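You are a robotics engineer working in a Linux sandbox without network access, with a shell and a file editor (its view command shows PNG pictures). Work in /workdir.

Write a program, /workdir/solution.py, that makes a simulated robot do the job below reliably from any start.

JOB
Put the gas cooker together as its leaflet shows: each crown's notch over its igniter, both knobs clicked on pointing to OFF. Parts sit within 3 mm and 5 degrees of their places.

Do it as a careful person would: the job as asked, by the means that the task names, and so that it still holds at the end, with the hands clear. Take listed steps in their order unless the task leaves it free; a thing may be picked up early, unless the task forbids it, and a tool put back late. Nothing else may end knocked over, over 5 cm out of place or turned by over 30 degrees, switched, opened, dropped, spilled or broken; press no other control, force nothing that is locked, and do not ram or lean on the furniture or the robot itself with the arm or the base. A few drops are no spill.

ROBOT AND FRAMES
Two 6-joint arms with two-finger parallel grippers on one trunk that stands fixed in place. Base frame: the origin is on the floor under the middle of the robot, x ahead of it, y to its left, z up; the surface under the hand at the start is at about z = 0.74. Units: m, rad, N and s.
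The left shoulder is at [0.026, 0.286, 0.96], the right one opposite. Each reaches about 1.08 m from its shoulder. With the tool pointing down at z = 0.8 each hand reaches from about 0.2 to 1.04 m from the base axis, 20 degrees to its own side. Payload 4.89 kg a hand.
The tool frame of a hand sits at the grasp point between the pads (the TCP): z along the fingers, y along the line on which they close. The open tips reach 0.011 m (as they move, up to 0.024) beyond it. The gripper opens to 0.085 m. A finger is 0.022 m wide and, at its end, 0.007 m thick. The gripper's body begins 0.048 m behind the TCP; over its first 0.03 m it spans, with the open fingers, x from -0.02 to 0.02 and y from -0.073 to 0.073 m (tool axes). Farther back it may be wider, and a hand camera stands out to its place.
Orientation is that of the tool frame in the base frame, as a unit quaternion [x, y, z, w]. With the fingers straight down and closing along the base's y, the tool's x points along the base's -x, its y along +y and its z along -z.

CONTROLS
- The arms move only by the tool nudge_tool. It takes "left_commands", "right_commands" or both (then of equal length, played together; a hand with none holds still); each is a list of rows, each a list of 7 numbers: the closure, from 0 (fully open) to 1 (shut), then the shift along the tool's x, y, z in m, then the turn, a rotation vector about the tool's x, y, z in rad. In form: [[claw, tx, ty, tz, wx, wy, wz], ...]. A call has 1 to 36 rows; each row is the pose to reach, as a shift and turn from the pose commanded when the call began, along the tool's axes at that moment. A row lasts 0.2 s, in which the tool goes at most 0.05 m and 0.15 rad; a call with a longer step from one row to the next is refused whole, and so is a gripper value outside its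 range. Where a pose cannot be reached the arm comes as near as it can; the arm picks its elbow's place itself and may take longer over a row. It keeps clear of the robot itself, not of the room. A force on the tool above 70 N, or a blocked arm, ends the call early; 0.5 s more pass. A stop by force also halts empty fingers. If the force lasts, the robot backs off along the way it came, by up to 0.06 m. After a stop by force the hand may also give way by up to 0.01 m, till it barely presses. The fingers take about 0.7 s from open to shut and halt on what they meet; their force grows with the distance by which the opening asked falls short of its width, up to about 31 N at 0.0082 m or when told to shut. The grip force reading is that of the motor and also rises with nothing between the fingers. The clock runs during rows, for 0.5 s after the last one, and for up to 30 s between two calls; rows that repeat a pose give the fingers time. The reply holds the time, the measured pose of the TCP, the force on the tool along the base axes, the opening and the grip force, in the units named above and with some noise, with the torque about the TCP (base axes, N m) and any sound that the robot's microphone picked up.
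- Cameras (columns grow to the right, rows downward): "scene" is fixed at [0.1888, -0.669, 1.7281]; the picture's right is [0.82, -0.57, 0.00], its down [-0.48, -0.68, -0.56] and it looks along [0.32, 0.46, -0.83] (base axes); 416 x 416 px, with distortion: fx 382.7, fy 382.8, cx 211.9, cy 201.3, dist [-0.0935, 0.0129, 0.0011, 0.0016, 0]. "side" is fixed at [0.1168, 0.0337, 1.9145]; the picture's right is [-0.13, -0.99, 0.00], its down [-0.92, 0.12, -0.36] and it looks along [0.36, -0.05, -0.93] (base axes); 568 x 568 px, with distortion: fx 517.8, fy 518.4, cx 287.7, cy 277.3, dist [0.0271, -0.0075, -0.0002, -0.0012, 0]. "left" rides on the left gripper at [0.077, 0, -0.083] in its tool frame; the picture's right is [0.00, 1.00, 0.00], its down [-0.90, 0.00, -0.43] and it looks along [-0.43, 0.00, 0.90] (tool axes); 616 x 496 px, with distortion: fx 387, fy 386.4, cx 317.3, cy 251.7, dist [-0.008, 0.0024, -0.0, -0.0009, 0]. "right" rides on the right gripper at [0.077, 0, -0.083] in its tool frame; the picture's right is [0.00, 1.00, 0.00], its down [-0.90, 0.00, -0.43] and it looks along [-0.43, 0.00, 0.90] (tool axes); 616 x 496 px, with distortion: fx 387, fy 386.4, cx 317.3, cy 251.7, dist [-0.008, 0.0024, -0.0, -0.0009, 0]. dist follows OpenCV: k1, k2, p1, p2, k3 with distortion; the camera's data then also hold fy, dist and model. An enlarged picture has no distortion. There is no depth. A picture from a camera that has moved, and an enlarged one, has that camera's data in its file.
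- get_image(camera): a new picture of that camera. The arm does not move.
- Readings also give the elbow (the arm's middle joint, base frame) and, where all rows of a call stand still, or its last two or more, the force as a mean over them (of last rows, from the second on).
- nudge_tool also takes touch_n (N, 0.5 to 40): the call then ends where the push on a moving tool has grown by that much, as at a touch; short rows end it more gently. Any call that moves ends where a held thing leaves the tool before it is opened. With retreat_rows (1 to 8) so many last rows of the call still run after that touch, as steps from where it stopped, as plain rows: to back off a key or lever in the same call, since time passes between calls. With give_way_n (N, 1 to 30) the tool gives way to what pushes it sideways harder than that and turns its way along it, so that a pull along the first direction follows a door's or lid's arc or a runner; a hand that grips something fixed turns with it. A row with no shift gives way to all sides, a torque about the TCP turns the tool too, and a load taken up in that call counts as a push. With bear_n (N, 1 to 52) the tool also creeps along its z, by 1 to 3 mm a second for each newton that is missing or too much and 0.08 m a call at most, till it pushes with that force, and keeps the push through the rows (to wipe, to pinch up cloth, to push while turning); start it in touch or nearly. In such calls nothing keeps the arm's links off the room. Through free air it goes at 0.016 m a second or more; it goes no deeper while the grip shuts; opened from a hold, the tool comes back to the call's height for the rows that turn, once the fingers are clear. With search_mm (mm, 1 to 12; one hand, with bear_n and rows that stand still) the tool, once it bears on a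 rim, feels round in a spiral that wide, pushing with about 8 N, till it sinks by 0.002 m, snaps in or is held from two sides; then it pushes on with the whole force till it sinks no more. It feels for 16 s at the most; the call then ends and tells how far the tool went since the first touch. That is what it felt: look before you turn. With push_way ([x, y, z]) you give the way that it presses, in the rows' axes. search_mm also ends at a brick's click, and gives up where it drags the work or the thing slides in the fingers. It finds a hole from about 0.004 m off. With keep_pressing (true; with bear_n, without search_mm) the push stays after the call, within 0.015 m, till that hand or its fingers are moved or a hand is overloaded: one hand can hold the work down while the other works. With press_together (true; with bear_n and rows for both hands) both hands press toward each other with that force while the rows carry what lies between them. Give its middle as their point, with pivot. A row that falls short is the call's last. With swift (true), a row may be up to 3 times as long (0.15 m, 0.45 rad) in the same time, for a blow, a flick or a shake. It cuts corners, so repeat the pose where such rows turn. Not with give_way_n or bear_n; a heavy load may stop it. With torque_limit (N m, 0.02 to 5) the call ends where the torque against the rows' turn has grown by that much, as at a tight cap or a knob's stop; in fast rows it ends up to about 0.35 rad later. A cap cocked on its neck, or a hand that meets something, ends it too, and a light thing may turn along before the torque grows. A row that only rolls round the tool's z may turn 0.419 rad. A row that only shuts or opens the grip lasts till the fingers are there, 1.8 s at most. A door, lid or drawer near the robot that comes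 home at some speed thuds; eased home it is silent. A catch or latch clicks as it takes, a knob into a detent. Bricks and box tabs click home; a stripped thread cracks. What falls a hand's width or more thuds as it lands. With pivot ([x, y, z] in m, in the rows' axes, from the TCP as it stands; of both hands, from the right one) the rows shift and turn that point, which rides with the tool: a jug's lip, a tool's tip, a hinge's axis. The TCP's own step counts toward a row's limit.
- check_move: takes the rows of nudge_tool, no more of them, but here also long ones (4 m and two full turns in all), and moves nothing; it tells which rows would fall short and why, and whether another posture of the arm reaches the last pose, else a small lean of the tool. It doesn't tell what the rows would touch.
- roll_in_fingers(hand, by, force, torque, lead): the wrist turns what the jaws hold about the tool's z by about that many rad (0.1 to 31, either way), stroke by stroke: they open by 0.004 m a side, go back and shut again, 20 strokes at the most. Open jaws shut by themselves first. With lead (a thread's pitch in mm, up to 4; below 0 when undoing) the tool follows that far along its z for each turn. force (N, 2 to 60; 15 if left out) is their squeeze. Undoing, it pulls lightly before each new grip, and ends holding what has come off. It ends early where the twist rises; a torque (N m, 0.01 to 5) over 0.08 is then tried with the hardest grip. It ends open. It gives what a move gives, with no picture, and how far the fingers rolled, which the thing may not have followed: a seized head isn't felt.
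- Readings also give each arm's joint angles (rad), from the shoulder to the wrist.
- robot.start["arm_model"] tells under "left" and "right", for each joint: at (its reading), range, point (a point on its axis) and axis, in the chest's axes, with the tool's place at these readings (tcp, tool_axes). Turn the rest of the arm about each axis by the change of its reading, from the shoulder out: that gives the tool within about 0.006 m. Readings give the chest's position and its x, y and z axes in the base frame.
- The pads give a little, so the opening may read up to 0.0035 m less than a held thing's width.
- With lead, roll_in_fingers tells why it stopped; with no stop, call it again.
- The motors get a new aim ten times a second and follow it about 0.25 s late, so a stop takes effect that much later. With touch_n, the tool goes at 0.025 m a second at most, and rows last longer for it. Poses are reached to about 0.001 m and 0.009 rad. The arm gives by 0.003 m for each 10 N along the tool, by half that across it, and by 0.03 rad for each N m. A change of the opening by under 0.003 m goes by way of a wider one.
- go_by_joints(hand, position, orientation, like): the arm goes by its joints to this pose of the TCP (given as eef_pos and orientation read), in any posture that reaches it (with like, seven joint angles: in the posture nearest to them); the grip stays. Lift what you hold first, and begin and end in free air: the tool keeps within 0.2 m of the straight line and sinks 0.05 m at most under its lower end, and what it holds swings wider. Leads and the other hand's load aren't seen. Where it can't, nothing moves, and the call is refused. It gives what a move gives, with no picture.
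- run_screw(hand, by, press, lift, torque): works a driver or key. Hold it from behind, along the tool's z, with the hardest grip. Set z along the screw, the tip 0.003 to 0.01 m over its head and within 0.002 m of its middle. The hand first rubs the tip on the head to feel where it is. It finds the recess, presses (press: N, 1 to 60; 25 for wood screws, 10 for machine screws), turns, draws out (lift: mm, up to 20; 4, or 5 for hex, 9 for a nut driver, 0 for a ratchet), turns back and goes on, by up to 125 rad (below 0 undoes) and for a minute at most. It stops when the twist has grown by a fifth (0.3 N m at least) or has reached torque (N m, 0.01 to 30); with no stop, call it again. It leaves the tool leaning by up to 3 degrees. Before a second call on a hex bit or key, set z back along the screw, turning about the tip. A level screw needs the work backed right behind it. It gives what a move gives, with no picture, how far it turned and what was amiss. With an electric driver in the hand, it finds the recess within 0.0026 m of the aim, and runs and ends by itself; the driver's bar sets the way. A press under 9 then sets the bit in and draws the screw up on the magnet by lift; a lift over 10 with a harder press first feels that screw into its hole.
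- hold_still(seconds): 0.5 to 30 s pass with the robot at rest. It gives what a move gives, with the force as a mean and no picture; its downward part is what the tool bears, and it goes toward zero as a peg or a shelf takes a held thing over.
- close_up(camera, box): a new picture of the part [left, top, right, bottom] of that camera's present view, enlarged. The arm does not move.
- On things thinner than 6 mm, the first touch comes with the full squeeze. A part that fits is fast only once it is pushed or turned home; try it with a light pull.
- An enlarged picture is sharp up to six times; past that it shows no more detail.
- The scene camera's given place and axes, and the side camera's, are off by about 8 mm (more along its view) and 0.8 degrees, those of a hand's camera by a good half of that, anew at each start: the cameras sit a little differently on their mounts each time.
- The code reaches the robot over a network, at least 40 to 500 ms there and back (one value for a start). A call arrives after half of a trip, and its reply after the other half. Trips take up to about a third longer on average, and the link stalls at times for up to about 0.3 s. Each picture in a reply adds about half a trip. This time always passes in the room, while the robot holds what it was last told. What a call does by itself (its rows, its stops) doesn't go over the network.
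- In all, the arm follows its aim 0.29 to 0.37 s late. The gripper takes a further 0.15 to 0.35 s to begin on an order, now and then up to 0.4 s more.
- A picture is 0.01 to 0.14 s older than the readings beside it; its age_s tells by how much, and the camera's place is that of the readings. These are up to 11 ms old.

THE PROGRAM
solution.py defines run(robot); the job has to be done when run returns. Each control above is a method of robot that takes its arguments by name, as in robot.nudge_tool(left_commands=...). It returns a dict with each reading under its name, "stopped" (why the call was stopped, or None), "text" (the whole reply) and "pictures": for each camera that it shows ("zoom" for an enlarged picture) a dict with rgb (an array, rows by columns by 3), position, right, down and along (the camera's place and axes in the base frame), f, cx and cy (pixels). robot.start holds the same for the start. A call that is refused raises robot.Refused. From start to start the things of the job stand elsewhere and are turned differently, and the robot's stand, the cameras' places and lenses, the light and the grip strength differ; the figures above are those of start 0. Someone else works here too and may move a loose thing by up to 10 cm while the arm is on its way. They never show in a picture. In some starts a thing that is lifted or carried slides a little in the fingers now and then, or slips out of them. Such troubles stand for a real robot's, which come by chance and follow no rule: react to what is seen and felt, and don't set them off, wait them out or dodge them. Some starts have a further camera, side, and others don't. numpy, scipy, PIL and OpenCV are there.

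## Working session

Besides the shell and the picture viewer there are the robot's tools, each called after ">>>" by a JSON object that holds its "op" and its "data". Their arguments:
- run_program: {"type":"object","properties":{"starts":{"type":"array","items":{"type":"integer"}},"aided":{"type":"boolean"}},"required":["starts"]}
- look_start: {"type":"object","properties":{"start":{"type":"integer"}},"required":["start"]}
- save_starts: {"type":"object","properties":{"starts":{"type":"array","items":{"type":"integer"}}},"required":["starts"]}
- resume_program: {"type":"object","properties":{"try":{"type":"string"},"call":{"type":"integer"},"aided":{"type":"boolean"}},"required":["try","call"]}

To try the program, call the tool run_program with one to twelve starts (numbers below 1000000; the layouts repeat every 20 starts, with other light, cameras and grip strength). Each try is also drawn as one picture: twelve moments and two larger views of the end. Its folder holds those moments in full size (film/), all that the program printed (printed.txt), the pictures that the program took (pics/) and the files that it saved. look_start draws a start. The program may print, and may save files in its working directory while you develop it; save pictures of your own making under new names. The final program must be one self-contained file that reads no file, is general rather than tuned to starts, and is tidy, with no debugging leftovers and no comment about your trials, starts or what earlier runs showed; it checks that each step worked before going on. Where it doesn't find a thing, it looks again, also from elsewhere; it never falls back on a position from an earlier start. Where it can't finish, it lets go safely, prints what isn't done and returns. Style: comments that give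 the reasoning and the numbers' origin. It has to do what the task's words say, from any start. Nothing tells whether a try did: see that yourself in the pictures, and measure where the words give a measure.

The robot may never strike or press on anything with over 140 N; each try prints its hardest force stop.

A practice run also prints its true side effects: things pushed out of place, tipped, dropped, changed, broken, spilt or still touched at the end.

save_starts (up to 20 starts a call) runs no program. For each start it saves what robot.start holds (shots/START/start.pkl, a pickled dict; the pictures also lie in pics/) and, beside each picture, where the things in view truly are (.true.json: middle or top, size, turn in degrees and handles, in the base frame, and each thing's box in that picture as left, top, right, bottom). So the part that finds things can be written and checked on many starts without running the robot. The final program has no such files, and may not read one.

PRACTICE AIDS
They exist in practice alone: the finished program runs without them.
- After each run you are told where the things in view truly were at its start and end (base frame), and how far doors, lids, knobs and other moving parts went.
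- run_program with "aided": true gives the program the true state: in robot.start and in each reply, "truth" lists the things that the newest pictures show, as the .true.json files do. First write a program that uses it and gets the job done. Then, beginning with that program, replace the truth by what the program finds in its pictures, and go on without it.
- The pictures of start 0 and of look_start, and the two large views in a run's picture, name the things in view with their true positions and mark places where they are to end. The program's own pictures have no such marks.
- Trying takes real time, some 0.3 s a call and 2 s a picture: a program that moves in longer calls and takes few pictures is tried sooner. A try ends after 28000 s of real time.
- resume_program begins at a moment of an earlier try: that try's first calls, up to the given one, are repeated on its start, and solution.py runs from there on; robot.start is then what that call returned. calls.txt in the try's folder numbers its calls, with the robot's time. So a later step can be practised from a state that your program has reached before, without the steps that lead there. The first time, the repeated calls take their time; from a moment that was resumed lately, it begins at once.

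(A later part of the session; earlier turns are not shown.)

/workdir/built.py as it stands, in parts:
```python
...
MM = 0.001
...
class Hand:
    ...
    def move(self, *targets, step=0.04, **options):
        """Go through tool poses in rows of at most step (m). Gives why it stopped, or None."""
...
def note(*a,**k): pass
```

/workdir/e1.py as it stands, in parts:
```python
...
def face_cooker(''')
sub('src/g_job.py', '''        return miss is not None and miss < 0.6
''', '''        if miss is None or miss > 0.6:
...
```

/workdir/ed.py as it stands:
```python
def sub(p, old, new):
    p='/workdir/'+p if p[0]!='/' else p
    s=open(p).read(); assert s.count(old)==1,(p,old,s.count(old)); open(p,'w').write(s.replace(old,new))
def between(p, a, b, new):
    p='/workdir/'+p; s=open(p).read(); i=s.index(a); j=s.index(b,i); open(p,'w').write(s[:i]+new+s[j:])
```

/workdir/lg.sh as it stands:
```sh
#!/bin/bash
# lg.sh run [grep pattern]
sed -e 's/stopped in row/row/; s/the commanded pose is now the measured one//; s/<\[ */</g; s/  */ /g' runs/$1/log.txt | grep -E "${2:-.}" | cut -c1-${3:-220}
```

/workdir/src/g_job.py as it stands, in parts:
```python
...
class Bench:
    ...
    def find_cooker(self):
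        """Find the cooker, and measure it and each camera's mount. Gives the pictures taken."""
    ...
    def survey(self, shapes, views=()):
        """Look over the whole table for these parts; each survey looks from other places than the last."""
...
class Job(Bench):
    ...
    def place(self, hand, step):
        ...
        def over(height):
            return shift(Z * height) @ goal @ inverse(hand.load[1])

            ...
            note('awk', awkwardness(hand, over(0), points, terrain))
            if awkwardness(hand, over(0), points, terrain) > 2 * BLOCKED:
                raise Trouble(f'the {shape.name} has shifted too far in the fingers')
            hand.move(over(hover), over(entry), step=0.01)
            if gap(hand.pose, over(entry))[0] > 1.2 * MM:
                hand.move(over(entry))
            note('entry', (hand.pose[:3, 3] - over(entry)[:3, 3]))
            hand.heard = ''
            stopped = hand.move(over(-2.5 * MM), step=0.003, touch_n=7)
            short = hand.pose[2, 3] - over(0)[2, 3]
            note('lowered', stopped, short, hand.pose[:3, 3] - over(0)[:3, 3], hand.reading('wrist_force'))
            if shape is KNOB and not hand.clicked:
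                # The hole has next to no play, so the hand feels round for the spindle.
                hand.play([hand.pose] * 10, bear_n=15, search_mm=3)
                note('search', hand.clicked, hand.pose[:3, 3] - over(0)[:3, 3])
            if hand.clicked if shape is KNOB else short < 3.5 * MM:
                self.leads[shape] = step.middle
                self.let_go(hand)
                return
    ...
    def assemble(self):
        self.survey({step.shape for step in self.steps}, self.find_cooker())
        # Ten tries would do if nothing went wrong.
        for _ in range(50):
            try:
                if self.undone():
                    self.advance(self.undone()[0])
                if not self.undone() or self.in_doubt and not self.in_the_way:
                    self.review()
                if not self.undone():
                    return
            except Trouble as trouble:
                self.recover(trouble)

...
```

>>> {"op": "run_program", "data": {"starts": [355,356,362,364,365], "aided": true}}

```text
start 355: the program ran to its end; ended at 981 s after 513 calls; force stops 0; side effects: none; picture: runs/030_start355/film.png
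truly, at the start (base frame, m): cooker body middle [0.55, 0.062, 0.788], turned 180.0 degrees; large drip pan middle [0.441, -0.431, 0.756], turned 102.0 degrees; large burner crown middle [0.431, -0.232, 0.76], turned -36.0 degrees; large cooker ring cap middle [0.539, -0.217, 0.756], turned -90.0 degrees; square cooker grid middle [0.692, -0.336, 0.776], turned -42.0 degrees; small drip pan middle [0.474, 0.474, 0.756], turned -178.0 degrees; small burner crown middle [0.491, 0.362, 0.76], turned -66.0 degrees; small cooker ring cap middle [0.497, 0.25, 0.756], turned -156.0 degrees; square cooker grid middle [0.7, 0.418, 0.772], turned -98.0 degrees; gas knob middle [0.512, -0.112, 0.754], turned -82.0 degrees; gas knob middle [0.694, 0.286, 0.762], turned 132.0 degrees; parts board middle [0.561, 0.364, 0.744], turned -91.0 degrees; parts board middle [0.554, -0.302, 0.744], turned -90.0 degrees; gas cooker leaflet middle [0.862, 0.014, 0.873], turned -90.0 degrees
truly, at the end (base frame, m): cooker body middle [0.55, 0.062, 0.788], turned 180.0 degrees; large drip pan middle [0.643, 0.038, 0.81], turned 147.0 degrees; large burner crown middle [0.642, 0.039, 0.826], turned 89.0 degrees; large cooker ring cap middle [0.641, 0.038, 0.839], turned 79.0 degrees; square cooker grid middle [0.643, 0.038, 0.83], turned -90.0 degrees; small drip pan middle [0.458, 0.037, 0.81], turned 122.0 degrees; small burner crown middle [0.458, 0.039, 0.826], turned 90.0 degrees; small cooker ring cap middle [0.457, 0.038, 0.839], turned -91.0 degrees; square cooker grid middle [0.459, 0.037, 0.83], turned -90.0 degrees; gas knob middle [0.642, 0.161, 0.818], turned 180.0 degrees; gas knob middle [0.458, 0.161, 0.818], turned 180.0 degrees; parts board middle [0.554, -0.302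, 0.744], turned -90.0 degrees; parts board middle [0.561, 0.364, 0.744], turned -91.0 degrees
Trouble: the large crown slipped out of the fingers.
Trouble: the large cap slipped out of the fingers.
Trouble: the small cap slipped out of the fingers.
Trouble: the knob slipped out of the fingers.
Trouble: the knob slipped out of the fingers.
The cooker is put together.

start 356: the program ran to its end; ended at 785 s after 357 calls; force stops 0; side effects: none; picture: runs/030_start356/film.png
truly, at the start (base frame, m): cooker body middle [0.556, -0.068, 0.788], turned 8.0 degrees; large drip pan middle [0.477, -0.473, 0.756], turned -113.0 degrees; large burner crown middle [0.425, -0.328, 0.76], turned -124.0 degrees; large cooker ring cap middle [0.57, -0.315, 0.756], turned -92.0 degrees; square cooker grid middle [0.705, -0.521, 0.772], turned -168.0 degrees; small drip pan middle [0.417, 0.422, 0.756], turned -127.0 degrees; small burner crown middle [0.612, 0.178, 0.76], turned 62.0 degrees; small cooker ring cap middle [0.403, 0.307, 0.756], turned -156.0 degrees; square cooker grid middle [0.664, 0.345, 0.772], turned -96.0 degrees; gas knob middle [0.711, -0.312, 0.762], turned -171.0 degrees; gas knob middle [0.519, 0.358, 0.762], turned -73.0 degrees; parts board middle [0.583, -0.401, 0.744], turned -92.0 degrees; parts board middle [0.557, 0.298, 0.744], turned -96.0 degrees
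truly, at the end (base frame, m): cooker body middle [0.556, -0.068, 0.788], turned 8.0 degrees; large drip pan middle [0.463, -0.057, 0.81], turned -44.0 degrees; large burner crown middle [0.462, -0.057, 0.826], turned -82.0 degrees; large cooker ring cap middle [0.463, -0.057, 0.839], turned -68.0 degrees; square cooker grid middle [0.644, -0.032, 0.83], turned -172.0 degrees; small drip pan middle [0.644, -0.032, 0.81], turned 166.0 degrees; small burner crown middle [0.644, -0.032, 0.826], turned -82.0 degrees; small cooker ring cap middle [0.645, -0.032, 0.839], turned 104.0 degrees; square cooker grid middle [0.462, -0.057, 0.83], turned -82.0 degrees; gas knob middle [0.479, -0.179, 0.818], turned 8.0 degrees; gas knob middle [0.662, -0.153, 0.818], turned 8.0 degrees; parts board middle [0.557, 0.298, 0.744], turned -96.0 degrees; parts board middle [0.583, -0.401, 0.744], turned -92.0 degrees
Trouble: the large crown slipped out of the fingers.
Trouble: the small crown slipped out of the fingers.
Trouble: the small cap slipped out of the fingers.
Trouble: the knob slipped out of the fingers.
Trouble: the knob slipped out of the fingers.
The cooker is put together.

start 362: the program ran to its end; ended at 832 s after 355 calls; force stops 0; side effects: none; picture: runs/030_start362/film.png
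truly, at the start (base frame, m): cooker body middle [0.653, -0.036, 0.788], turned 5.0 degrees; large drip pan middle [0.508, -0.463, 0.756], turned 150.0 degrees; large burner crown middle [0.743, -0.365, 0.76], turned -99.0 degrees; large cooker ring cap middle [0.639, -0.317, 0.756], turned -90.0 degrees; square cooker grid middle [0.768, -0.515, 0.772], turned 72.0 degrees; small drip pan middle [0.608, 0.399, 0.755], turned -74.0 degrees; small burner crown middle [0.519, 0.2, 0.76], turned -64.0 degrees; small cooker ring cap middle [0.603, 0.205, 0.756], turned -13.0 degrees; square cooker grid middle [0.819, 0.318, 0.772], turned 94.0 degrees; gas knob middle [0.596, -0.231, 0.754], turned 147.0 degrees; gas knob middle [0.697, 0.275, 0.762], turned -100.0 degrees; parts board middle [0.654, -0.402, 0.744], turned -90.0 degrees; parts board middle [0.654, 0.262, 0.744], turned -90.0 degrees; gas cooker leaflet middle [0.98, -0.101, 0.873], turned -87.0 degrees
truly, at the end (base frame, m): cooker body middle [0.653, -0.036, 0.788], turned 5.0 degrees; large drip pan middle [0.559, -0.021, 0.81], turned -175.0 degrees; large burner crown middle [0.559, -0.021, 0.826], turned -85.0 degrees; large cooker ring cap middle [0.559, -0.022, 0.839], turned -70.0 degrees; square cooker grid middle [0.743, -0.004, 0.83], turned 95.0 degrees; small drip pan middle [0.742, -0.004, 0.81], turned -100.0 degrees; small burner crown middle [0.742, -0.004, 0.826], turned -84.0 degrees; small cooker ring cap middle [0.742, -0.004, 0.839], turned -27.0 degrees; square cooker grid middle [0.559, -0.022, 0.83], turned 95.0 degrees; gas knob middle [0.754, -0.126, 0.818], turned 5.0 degrees; gas knob middle [0.571, -0.143, 0.818], turned 6.0 degrees; parts board middle [0.654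, -0.402, 0.744], turned -90.0 degrees; parts board middle [0.654, 0.262, 0.744], turned -90.0 degrees
Trouble: the large crown slipped out of the fingers.
Trouble: the fingers did not get down to the large crown.
Trouble: the small crown slipped out of the fingers.
Trouble: the small cap slipped out of the fingers.
Trouble: the knob slipped out of the fingers.
Trouble: the knob slipped out of the fingers.
The cooker is put together.

start 364: the program ran to its end; ended at 781 s after 399 calls; force stops 0; side effects: none; picture: runs/030_start364/film.png
truly, at the start (base frame, m): cooker body middle [0.604, -0.07, 0.788], turned -90.0 degrees; large drip pan middle [0.49, -0.495, 0.756], turned -170.0 degrees; large burner crown middle [0.702, -0.394, 0.76], turned -10.0 degrees; large cooker ring cap middle [0.554, -0.379, 0.756], turned -83.0 degrees; square cooker grid middle [0.649, -0.532, 0.772], turned 1.0 degrees; small drip pan middle [0.506, 0.37, 0.756], turned -79.0 degrees; small burner crown middle [0.435, 0.22, 0.76], turned 11.0 degrees; small cooker ring cap middle [0.624, 0.218, 0.756], turned -75.0 degrees; square cooker grid middle [0.733, 0.364, 0.772], turned -36.0 degrees; gas knob middle [0.48, -0.377, 0.762], turned 2.0 degrees; gas knob middle [0.738, 0.183, 0.762], turned 168.0 degrees; parts board middle [0.598, 0.278, 0.744], turned -95.0 degrees; parts board middle [0.604, -0.402, 0.744], turned -90.0 degrees
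truly, at the end (base frame, m): cooker body middle [0.604, -0.07, 0.788], turned -90.0 degrees; large drip pan middle [0.628, 0.022, 0.81], turned -111.0 degrees; large burner crown middle [0.627, 0.022, 0.826], turned -180.0 degrees; large cooker ring cap middle [0.627, 0.022, 0.839], turned -53.0 degrees; square cooker grid middle [0.629, -0.161, 0.83], turned -90.0 degrees; small drip pan middle [0.628, -0.162, 0.81], turned -108.0 degrees; small burner crown middle [0.628, -0.163, 0.826], turned 180.0 degrees; small cooker ring cap middle [0.628, -0.163, 0.839], turned -105.0 degrees; square cooker grid middle [0.628, 0.021, 0.83], turned -90.0 degrees; gas knob middle [0.505, -0.162, 0.818], turned -90.0 degrees; gas knob middle [0.505, 0.022, 0.818], turned -90.0 degrees; parts board middle [0.598, 0.278, 0.744], turned -95.0 degrees; parts board middle [0.604, -0.402, 0.744], turned -90.0 degrees
Trouble: the large crown slipped out of the fingers.
Trouble: the small crown slipped out of the fingers.
Trouble: the large cap slipped out of the fingers.
Trouble: the large cap is no longer where it was seen.
Trouble: the grid is no longer where it was seen.
Trouble: the knob is no longer where it was seen.
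Trouble: the knob slipped out of the fingers.
Trouble: the knob slipped out of the fingers.
The cooker is put together.

start 365: the program ran to its end; ended at 724 s after 377 calls; force stops 0; side effects: none; picture: runs/030_start365/film.png
truly, at the start (base frame, m): cooker body middle [0.604, -0.02, 0.788], turned -90.0 degrees; large drip pan middle [0.487, -0.388, 0.756], turned -18.0 degrees; large burner crown middle [0.507, -0.267, 0.76], turned 75.0 degrees; large cooker ring cap middle [0.589, -0.267, 0.756], turned -90.0 degrees; square cooker grid middle [0.743, -0.366, 0.776], turned 142.0 degrees; small drip pan middle [0.502, 0.406, 0.756], turned -9.0 degrees; small burner crown middle [0.514, 0.273, 0.76], turned 40.0 degrees; small cooker ring cap middle [0.618, 0.27, 0.756], turned -160.0 degrees; square cooker grid middle [0.74, 0.452, 0.772], turned -70.0 degrees; gas knob middle [0.78, -0.084, 0.754], turned 89.0 degrees; gas knob middle [0.705, 0.271, 0.762], turned -178.0 degrees; parts board middle [0.634, 0.342, 0.744], turned -84.0 degrees; parts board middle [0.604, -0.352, 0.744], turned -90.0 degrees
truly, at the end (base frame, m): cooker body middle [0.604, -0.02, 0.788], turned -90.0 degrees; large drip pan middle [0.628, 0.073, 0.81], turned 12.0 degrees; large burner crown middle [0.628, 0.072, 0.826], turned -180.0 degrees; large cooker ring cap middle [0.629, 0.072, 0.839], turned -120.0 degrees; square cooker grid middle [0.628, -0.112, 0.83], turned -180.0 degrees; small drip pan middle [0.628, -0.112, 0.81], turned -55.0 degrees; small burner crown middle [0.627, -0.112, 0.826], turned 180.0 degrees; small cooker ring cap middle [0.627, -0.112, 0.839], turned -137.0 degrees; square cooker grid middle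 [0.627, 0.071, 0.83], turned 0.0 degrees; gas knob middle [0.505, -0.112, 0.818], turned -90.0 degrees; gas knob middle [0.505, 0.072, 0.818], turned -90.0 degrees; parts board middle [0.604, -0.352, 0.744], turned -90.0 degrees; parts board middle [0.634, 0.342, 0.744], turned -84.0 degrees
Trouble: the large drip pan is no longer where it was seen.
Trouble: the large crown slipped out of the fingers.
Trouble: the small crown slipped out of the fingers.
Trouble: the small cap slipped out of the fingers.
Trouble: the knob slipped out of the fingers.
Trouble: the knob slipped out of the fingers.
The cooker is put together.
```

```bash
cd /workdir; python3 - <<'EOF'
from ed import *
sub('src/g_job.py', '''        self.survey({step.shape for step in self.steps}, self.find_cooker())
        # Ten tries would do if nothing went wrong.
        for _ in range(50):
            try:
''', '''        # Ten tries would do if nothing went wrong.
        for _ in range(50):
            try:
                if not self.surveys:
                    self.survey({step.shape for step in self.steps}, self.find_cooker())
''')
sub('src/g_job.py', '''            stopped = hand.move(over(-2.5 * MM), step=0.003, touch_n=7)
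''', '''            hand.move(over(-2.5 * MM), step=0.003, touch_n=7)
''')
sub('src/g_job.py', "note('lowered', stopped, short,", "note('lowered', hand.readings['stopped'], short,")
EOF
cat src/*.py | grep -v '^ *note(' > /tmp/clean.py; wc -l /tmp/clean.py; for n in 120 130 140; do awk -v n=$n 'length>n' /tmp/clean.py | wc -l; done; which black autopep8 yapf ruff; head -3 /tmp/clean.py; grep -n "note\b" /tmp/clean.py; python3 scan.py 030 | cut -c1-220 | head -40
```

```text
1987 /tmp/clean.py
53
16
0
import copy
import functools
import itertools
030_start355 [502 p168] cooker again 0.699 <[549.4 38.2 801.3] tilt 0.0 yaw -90.2> <[549.9 38. 801.3] tilt 0.0 yaw -90.3>
5 runs {'surveys': 7, 'pan': 14, 'crown': 10, 'cap': 10, 'grid': 10, 'knob': 10, 'search True': 4}
pan checks 20 2nd 0 3rd 0 level [0.55 0.58 0.65] misfit [0.3  0.62 0.65] inhand [0.65 0.65 0.68] closer [0.24 0.4  0.81] 
    high [('030_start355', 20.5), ('030_start355', 18.4), ('030_start355', 20.2), ('030_start355', 19.3)]
crown checks 10 2nd 0 3rd 0 level [0.77 0.77 0.81] misfit [0.35 0.57 0.65] inhand [0.72 0.73 0.77] closer [0.47 0.68 0.78] 
    high []
cap checks 20 2nd 0 3rd 0 level [0.68 0.69 0.77] misfit [0.36 0.58 0.7 ] inhand [0.66 0.67 0.7 ] closer [0.5  0.59 0.77] 
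    high []
grid checks 20 2nd 0 3rd 0 level [0.78 0.79 0.8 ] misfit [0.27 0.51 0.59] inhand [0.68 0.68 0.71] closer [0.51 0.65 0.82] 
    high []
knob checks 20 2nd 0 3rd 0 level [0.63 0.65 0.75] misfit [0.58 0.69 0.73] inhand [0.65 0.66 0.8 ] closer [0.42 0.52 0.72] 
    high [('030_start355', 15.6), ('030_start355', 10.5), ('030_start362', 12.1), ('030_start365', 12.9)]which: no black in (/usr/local/sbin:/usr/local/bin:/usr/sbin:/usr/bin:/sbin:/bin)
which: no autopep8 in (/usr/local/sbin:/usr/local/bin:/usr/sbin:/usr/bin:/sbin:/bin)
which: no yapf in (/usr/local/sbin:/usr/local/bin:/usr/sbin:/usr/bin:/sbin:/bin)
which: no ruff in (/usr/local/sbin:/usr/local/bin:/usr/sbin:/usr/bin:/sbin:/bin)
```

```bash
cd /workdir; ./lg.sh 030_start355 'cooker|pan|lowered|entry' 230 | head -44
```

```text
 [23 p9] cooker left <549.9 38. 801.3] tilt 0.0 yaw -90.3> [-3.1 2.7 -8.6] 
 [23 p9] cooker right <550. 38. 803.2] tilt 0.0 yaw -90.0> [ 0.8 -0.4 1.4] 
 [37 p15] survey large cap 0.74@539,-216 0.33@514,217 0.33@484,216; large drip pan 0.93@441,-431; large crown 0.85@431,-232; small cap 0.65@497,249 0.36@492,-63 0.36@502,193; grid 0.88@692,-335 0.85@699,417; knob 0.78@693,285 0.62
 [41 p17] made out large drip pan 0.865 <441.2 -431.4 749.3] tilt 0.0 yaw 0.0> | vs truth [ 0.2 -0.4 1.3] tilt 0.0/0 yaw 0.0
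 [41 p17] grip large drip pan right 0.915 True <441.2 -431.4 749.3] tilt 0.0 yaw 0.0> <441.2 -374.2 778. ] tilt 159.0 yaw -180.0> 
 [43 p18] closer large drip pan 0.405 0.882 <441.2 -431.5 748.9] tilt 0.3 yaw 0.0> 
 [48 p19] in hand large drip pan 0.657 <0. -42.3 47.6] tilt 157.0 yaw 180.0> <0.6 -43. 47.5] tilt 159.0 yaw 180.0> | vs truth [-0.6 0.3 1.8] tilt 2.0/2 yaw 0.0
 [49 p19] entry [ 0.2 -0.6 0.6] 
 [50 p19] lowered TOUCH -0.00024 [ 0.2 0.2 -0.2] [0.6, -0.2, 0.2] 
 [54 p20] check large drip pan 1 0.606 1 True 0.407 | vs truth [-0.2 -0.7 1.5] tilt 0.0/0 yaw 0.0
 [59 p22] made out small drip pan 0.738 <473.4 474.5 747.7] tilt 0.0 yaw 0.0> | vs truth [-0.6 0.5 -0.3] tilt 0.0/0 yaw 0.0
 [59 p22] grip small drip pan left 1.23 True <473.4 474.5 747.7] tilt 0.0 yaw 0.0> <434.3 507.4 776.4] tilt 159.0 yaw -130.0> 
 [61 p23] closer small drip pan 0.798 0.87 <473.4 474.4 747.7] tilt 0.3 yaw 0.0> 
 [66 p24] in hand small drip pan 0.659 <0.8 -35.1 45.5] tilt 156.4 yaw -132.6> <0.9 -37.4 45.5] tilt 159.0 yaw -131.9> | vs truth [-0.8 1.5 0.8] tilt 2.7/3 yaw 0.0
 [67 p24] entry [-0.5 -0.5 0.5] 
 [68 p24] lowered TOUCH 0.0205 [-0.4 0. 20.5] [-0.8, 2.8, 0.7] 
 [70 p25] in hand small drip pan 0.679 <0.9 -35. 45.6] tilt 156.0 yaw -132.7> <0.8 -35.1 45.5] tilt 156.4 yaw -132.6> | vs truth [0. 2.4 0.6] tilt 0.6/1 yaw 0.0
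 [71 p25] entry [ 0.9 0.1 -0.3] 
 [72 p25] lowered TOUCH 0.0184 [ 0.9 1.3 18.4] [-0.5, -0.2, -0.1] 
 [74 p26] in hand small drip pan 0.671 <1.4 -35.2 45.5] tilt 156.3 yaw -132.8> <0.9 -35. 45.6] tilt 156.0 yaw -132.7> | vs truth [-0.2 1.7 1.1] tilt 1.2/1 yaw 0.0
 [76 p26] entry [-0.3 0.1 0.6] 
 [77 p26] lowered TOUCH 0.0202 [-0.2 0.5 20.2] [1.4, 0.2, -0.6] 
 [79 p27] in hand small drip pan 0.672 <1.9 -35.3 45.1] tilt 156.7 yaw -132.9> <1.4 -35.2 45.5] tilt 156.3 yaw -132.8> | vs truth [-0.8 2.3 0.6] tilt 1.2/1 yaw 0.0
 [81 p27] entry [ 0.3 -0.2 -0.6] 
 [82 p27] lowered TOUCH 0.0193 [ 0.8 0. 19.3] [0.0, 0.2, -0.9] 
 [84 p28] in hand small drip pan 0.667 <2.6 -35.6 45.1] tilt 157.0 yaw -133.0> <1.9 -35.3 45.1] tilt 156.7 yaw -132.9> | vs truth [0.1 1.6 0.2] tilt 1.7/1 yaw 0.0
 [85 p28] entry [-0.1 0. -0.4] 
 [86 p28] lowered TOUCH 0.00163 [0.4 0.7 1.6] [-0.3, 0.3, 0.5] 
 [90 p29] check small drip pan 1 0.649 1 True 0.313 | vs truth [-0.3 0.7 -0.7] tilt 0.0/0 yaw 0.0
 [118 p36] entry [-0.7 -0.2 0.4] 
 [119 p36] lowered TOUCH -0.000199 [ 0.4 0.8 -0.2] [0.1, -0.3, -0.5] 
 [137 p41] entry [ 0.1 -0.4 -0.1] 
 [138 p41] lowered TOUCH 0.000364 [0.2 0.1 0.4] [-0.1, -0.9, 0.6] 
 [170 p49] entry [ 0.1 -0.6 0.2] 
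 [171 p49] lowered None -0.000299 [ 0. 1.1 -0.3] [-0.6, -0.2, 2.0] 
 [215 p63] entry [ 0.8 -0.3 -0.2] 
 [216 p63] lowered TOUCH 0.000348 [-0.7 0.5 0.3] [0.2, -0.2, 0.5] 
 [233 p68] entry [ 0.2 0.1 -0. ] 
 [234 p68] lowered None -0.000342 [ 0.6 0.2 -0.3] [0.1, -0.4, 2.7] 
 [252 p73] entry [-0.5 -0.7 0.8] 
 [253 p73] lowered TOUCH -0.000869 [ 0.8 -0.8 -0.9] [0.0, 0.7, 0.0] 
 [304 p91] entry [ 0. -1. -0.3] 
 [305 p91] lowered TOUCH 0.0156 [ 0.4 0.6 15.6] [-0.6, 3.6, 0.4] 
 [482 p161] entry [ 0.2 0.2 -0.5] 
```

```bash
cd /workdir; python3 scan.py 023 024 025 026 027 029 | grep -A1 "checks" | cut -c1-700
```

```text
pan checks 315 2nd 2 3rd 1 level [0.13 0.57 0.65] misfit [0.39 0.62 0.75] inhand [0.36 0.62 0.68] closer [0.1  0.12 0.73] 
    high [('024_start211', 18.6), ('025_start225', 20.1), ('027_start315', 23.0), ('027_start318', 20.4), ('027_start318', 16.9), ('029_start347', 19.2)]
crown checks 137 2nd 0 3rd 0 level [0.71 0.77 0.81] misfit [0.32 0.5  0.55] inhand [0.69 0.71 0.76] closer [0.63 0.67 0.77] 
    high [('023_start206', 7.2), ('023_start207', 6.6), ('024_start216', 6.7), ('026_start308', 6.9), ('027_start315', 8.5), ('027_start317', 4.5), ('027_start318', 6.1), ('027_start318', 6.8)]
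cap checks 244 2nd 4 3rd 0 level [0.67 0.71 0.79] misfit [0.36 0.7  0.83] inhand [0.6  0.65 0.7 ] closer [0.14 0.36 0.78] 
    high [('023_start200', 5.4), ('023_start204', 5.6), ('024_start211', 5.4), ('024_start211', 5.0), ('024_start211', 4.7), ('029_start340', 5.0)]
grid checks 208 2nd 2 3rd 0 level [0.75 0.78 0.83] misfit [0.32 0.59 0.78] inhand [0.66 0.67 0.71] closer [0.73 0.76 0.83] 
    high [('024_start217', 5.8)]
knob checks 183 2nd 0 3rd 0 level [0.63 0.69 0.76] misfit [0.59 0.71 0.75] inhand [0.63 0.65 0.72] closer [0.62 0.67 0.76] 
    high [('023_start200', 12.1), ('023_start202', 14.4), ('023_start203', 13.0), ('023_start204', 12.5), ('023_start206', 13.5), ('023_start206', 12.8), ('024_start208', 13.9), ('024_start209', 16.1), ('024_start212', 11.4), ('024_start213', 12.7), ('024_start214', 12.5), ('024_start215', 11.8), ('024_start218', 13.8), ('025_start222', 12.8)]
```

```bash
cd /workdir; cp -r src src_v5; for f in src/*.py; do awk -v f=$(basename $f .py | cut -c1) 'length>120 && $0 !~ /^ *note\(/ {print f":"FNR":"$0}' $f; done
```

```text
b:49:    marks = [ring(rim, 16, 1, 'any'), ring(rim - 3.3, 16, 1, 'any'), ring(rim - 9, 3, 1, 'any'), ring(hole, 3, 1, 'any'),
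b:60:    marks = [ring(burner, 24, 1, 'any'), ring(hub, 24, 1, 'hub'), ring(hub, 10, -1, 'hub'), ring(bore, 0, -1, 'any', 36)]
b:72:    hulls = [lathe((rim, 8), (rim, 13.5), (0.7 * rim, 15.2), (0.3 * rim, 16)), lathe((spigot - 1, 0), (spigot, 1.5), (spigot, 8))]
b:81:    wires = [((68, -68, 30), (68, 68, 30)), ((68, 68, 2), (68, 68, 30)), ((68, 0, 30), (63, 0, 52)), ((63, 0, 52), (28, 0, 52))]
b:118:               ('dark', *(np.vstack([points + at for at in SOCKETS]) for points in (SOCKET.on, SOCKET.off))), period=np.pi)
b:133:        hulls += [lathe((radius, 0), (radius, 22)) + at, lathe((2, 22), (2, 34), count=8) + at - (radius - 4.5) * MM * X,
b:148:           np.vstack([block((-8, 8), (half + 7, half + 13), (tip - 5,)), block((-8, 8), (half + 7, half + 17), (tip - 14, tip - 40))]),
b:149:           np.vstack([block((-14, 14), (half + 2, half + 22), (tip - 39, tip - 52)), block((-14, 14), (half + 36,), (tip - 50, tip - 60))]),
b:156:    """Points all over the gripper, its camera and its flange, and on the pads at a later opening, for collision checks."""
b:161:    points = np.vstack([(shares * hull[a] + (1 - shares) * hull[b]).reshape(-1, 3) for hull, (a, b) in zip(hulls, pairs)])
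c:117:                span = int((0.012 if name == 'wire' else 0.075) * self.focal[0] / max(self.eye[2] - TABLE - 0.05, 0.1)) | 1
c:120:                around = np.min([cv2.morphologyEx(light, cv2.MORPH_CLOSE, np.ones(window, np.uint8)) for window in windows], axis=0)
c:131:        doubled *= (self.feature('edge') * cv2.dilate(self.feature(name), np.ones((5, 5), np.uint8)) / (norm(doubled) + 1e-9))[..., None]
c:136:        return cv2.GaussianBlur(np.dstack([doubled, rise]) * (self.blocked == 0)[..., None], (0, 0), blur) * max(blur * 2.5 / 3, 1)
c:168:            # Where a wall of the notch shows 3 px wide or more, the brass ends at its foot, till the other wall hides that.
d:11:    corners = np.vstack([view.eye + np.clip(view.on_level(view.size * [(0, 0), (0, 1), (1, 0), (1, 1)], height) - view.eye, -0.4, 0.4)
d:19:        soft = cv2.GaussianBlur(view.feature(feature), (0, 0), 0.7 * cell * view.focal[0] / max(view.eye[2] - height, 0.1))
d:37:        found.append((best[row, column], shift([*ground[row, column, :2], level]) @ turn(Z * turns[which[row, column]])))
d:149:        return sum((view.lookup(view.feature('brass'), view.project(spindles)) * view.sees(spindles)).sum() for view in views)
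d:199:            found.append(max((belief(shape, pose, seeing, cooker), pose), (0.2 + 0.2 * score, guess), key=lambda option: option[0]))
d:218:        free = np.flatnonzero(np.all([spatial.Delaunay(hull @ plane).find_simplex(beyond) < 0 for hull in shape.hulls], axis=0))
d:260:        return outline_fit(shape, axes, middles, views, fields) * np.exp(-(norm((middles - point)[:, :2]) / shape.width) ** 2 / 4)
d:286:        if all(norm(middles[k] - middles[j]) > 0.01 or axes[k, :, 2] @ axes[j, :, 2] < np.cos(15 * DEG) for j in distinct):
d:301:        end, face, *wall = (np.log(8 + view.colours(apply(pose, circle((radius + out) * MM, share * length * MM, 36))).mean(axis=-1))
d:330:    pose = max((settle(shape, shift(top + offset), views, 6, FLAT) for offset in offsets), key=lambda trial: trial[0])[1]
d:338:                 if norm(pose[:2, 3] - point[:2]) < shape.width / 2 and not over_cooker(cooker, pose[:3, 3])), (0.0, None))
e:99:        rows = [[float(value) for value in (self.closure, *(back @ pose)[:3, 3], *rotation_vector((back @ pose)[:3, :3]))]
e:122:            rows = 8 * max(max(norm(leg[:3, 3]) / step, norm(rotation_vector(leg[:3, :3])) / min(0.13, 5 * step)) for leg in legs)
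f:25:        self.roomy = np.maximum(cv2.dilate(heights, cv2.getStructuringElement(cv2.MORPH_ELLIPSE, (11, 11))), table + BOARD)
f:29:        at = np.clip(np.round((points[..., :2] - self.CORNER) / self.CELL).astype(int), 0, np.array(heights.shape[::-1]) - 1)
f:92:        families = [(apply(spin, (width / 2 - 14, 0, 1.5)), spin @ SPINS[9], 21, (145, 160, 180, 200, 215), 0, HOLDS[:2])
f:110:    return [Grip(apply(spin, (aside, 0, 15 + rise)), spin @ turn(Y * lean * DEG) @ DOWN, shape.width / MM, 85, rise / 2 + abs(aside) / 4)
f:168:            best = least([best] + [(risk + cost + awkwardness(hand, shift(spot) @ pose @ inverse(held), points, terrain),
f:189:    placings = {grip: best_placing(hand, shape, inverse(grip.tool), goal, grip.points, terrain)[0] for grip in fitting_grips(shape)}
f:238:    lifts = np.array([max(terrain.depth(np.vstack([apply(pose, points), wrist_points(hand.posture(pose)[3])]), terrain.roomy) + spare, 0)
f:250:    """The tool pose that puts the camera at a point, looking ahead of straight down by pitch and to the left by aside."""
g:60:    high, tilted, twisted = {'cap': (4, 5, 5), 'knob': (4.5, 5, 4.5), 'grid': (2.6, 2, 3.5)}.get(shape.kind, (2.6, 3.5, 3.5))
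g:62:    return max(norm(middle[:2]) / (2.4 * MM), abs(middle[2]) / (high * MM), tilt_of(error) / (tilted * DEG), abs(twist) / (twisted * DEG))
g:145:        return self.view_of(hand, part.middle, *min(((0.1, 0.06, 0.21), (0.1, -0.06, 0.21), (0, 0.11, 0.21), (0, -0.11, 0.21)),
g:202:        """See by its sockets whether the cooker stands where it did, and measure it anew if not. Tells if it has moved."""
g:244:        spots = ([(-0.15, 0.37), (0.04, 0.37), (0.04, 0.08)], [(-0.22, 0.1), (-0.22, 0.4), (-0.05, 0.28), (0.1, 0.4), (0.1, 0.12)],
g:248:            views += [self.view_from(hand, (max(middle[0] + x, 0.25), middle[1] + y * hand.side, middle[2] + 0.32), 10 * DEG)
g:261:            if agreement(part.shape, part.pose, views[0])[1] > 0.8 and settle(part.shape, part.pose, views, 6, NEAR)[0] < 0.3:
g:277:            if any(other.sure > max(sure, CERTAIN) or other.shape is shape and other.sure > LIKELY for other in self.rivals(guess)):
g:319:            looks = [(self.inspect, lead)] + [(self.inspect_top, under) for under in self.fitted if under.shape.cue == shape.cue
g:380:        cost, grip = grip_for_fitting(hand, shape, pose, hand.cooker @ step.place, terrain, self.failed) if step else (np.inf, None)
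g:390:        movable = [other for other in self.things() if other.shape is not part.shape and other.shape not in self.in_the_way
g:392:                   and not (other in self.fitted and (other.shape is KNOB or any(top.covers(other) for top in self.fitted)))]
g:394:        eased, other = least((self.plan(hand, part, step, [other])[0] + 5 * (other in self.fitted), other) for other in movable)
g:419:            pose = settle(shape, pose, views, 3, LEVEL if shape.kind == 'cap' and tilt_of(pose) < 0.1 * DEG else NEAR)[1]
g:486:        if not (taker.move(*route(taker, target @ shift(-Z * 0.06), terrain)) or taker.move(target, step=0.005, touch_n=6)):
g:522:            trials = [(*settle(shape, start, [view], reach, prior), bonus) for start in guesses for bonus, prior in accounts]
g:529:                       for x, z, swung in ((0, 0, 0), (-7, 0, 0), (7, 0, 0), (0, 7, 0), (0, 0, -10), (0, 0, 10), (0, 0, -22), (0, 0, 22))]
```

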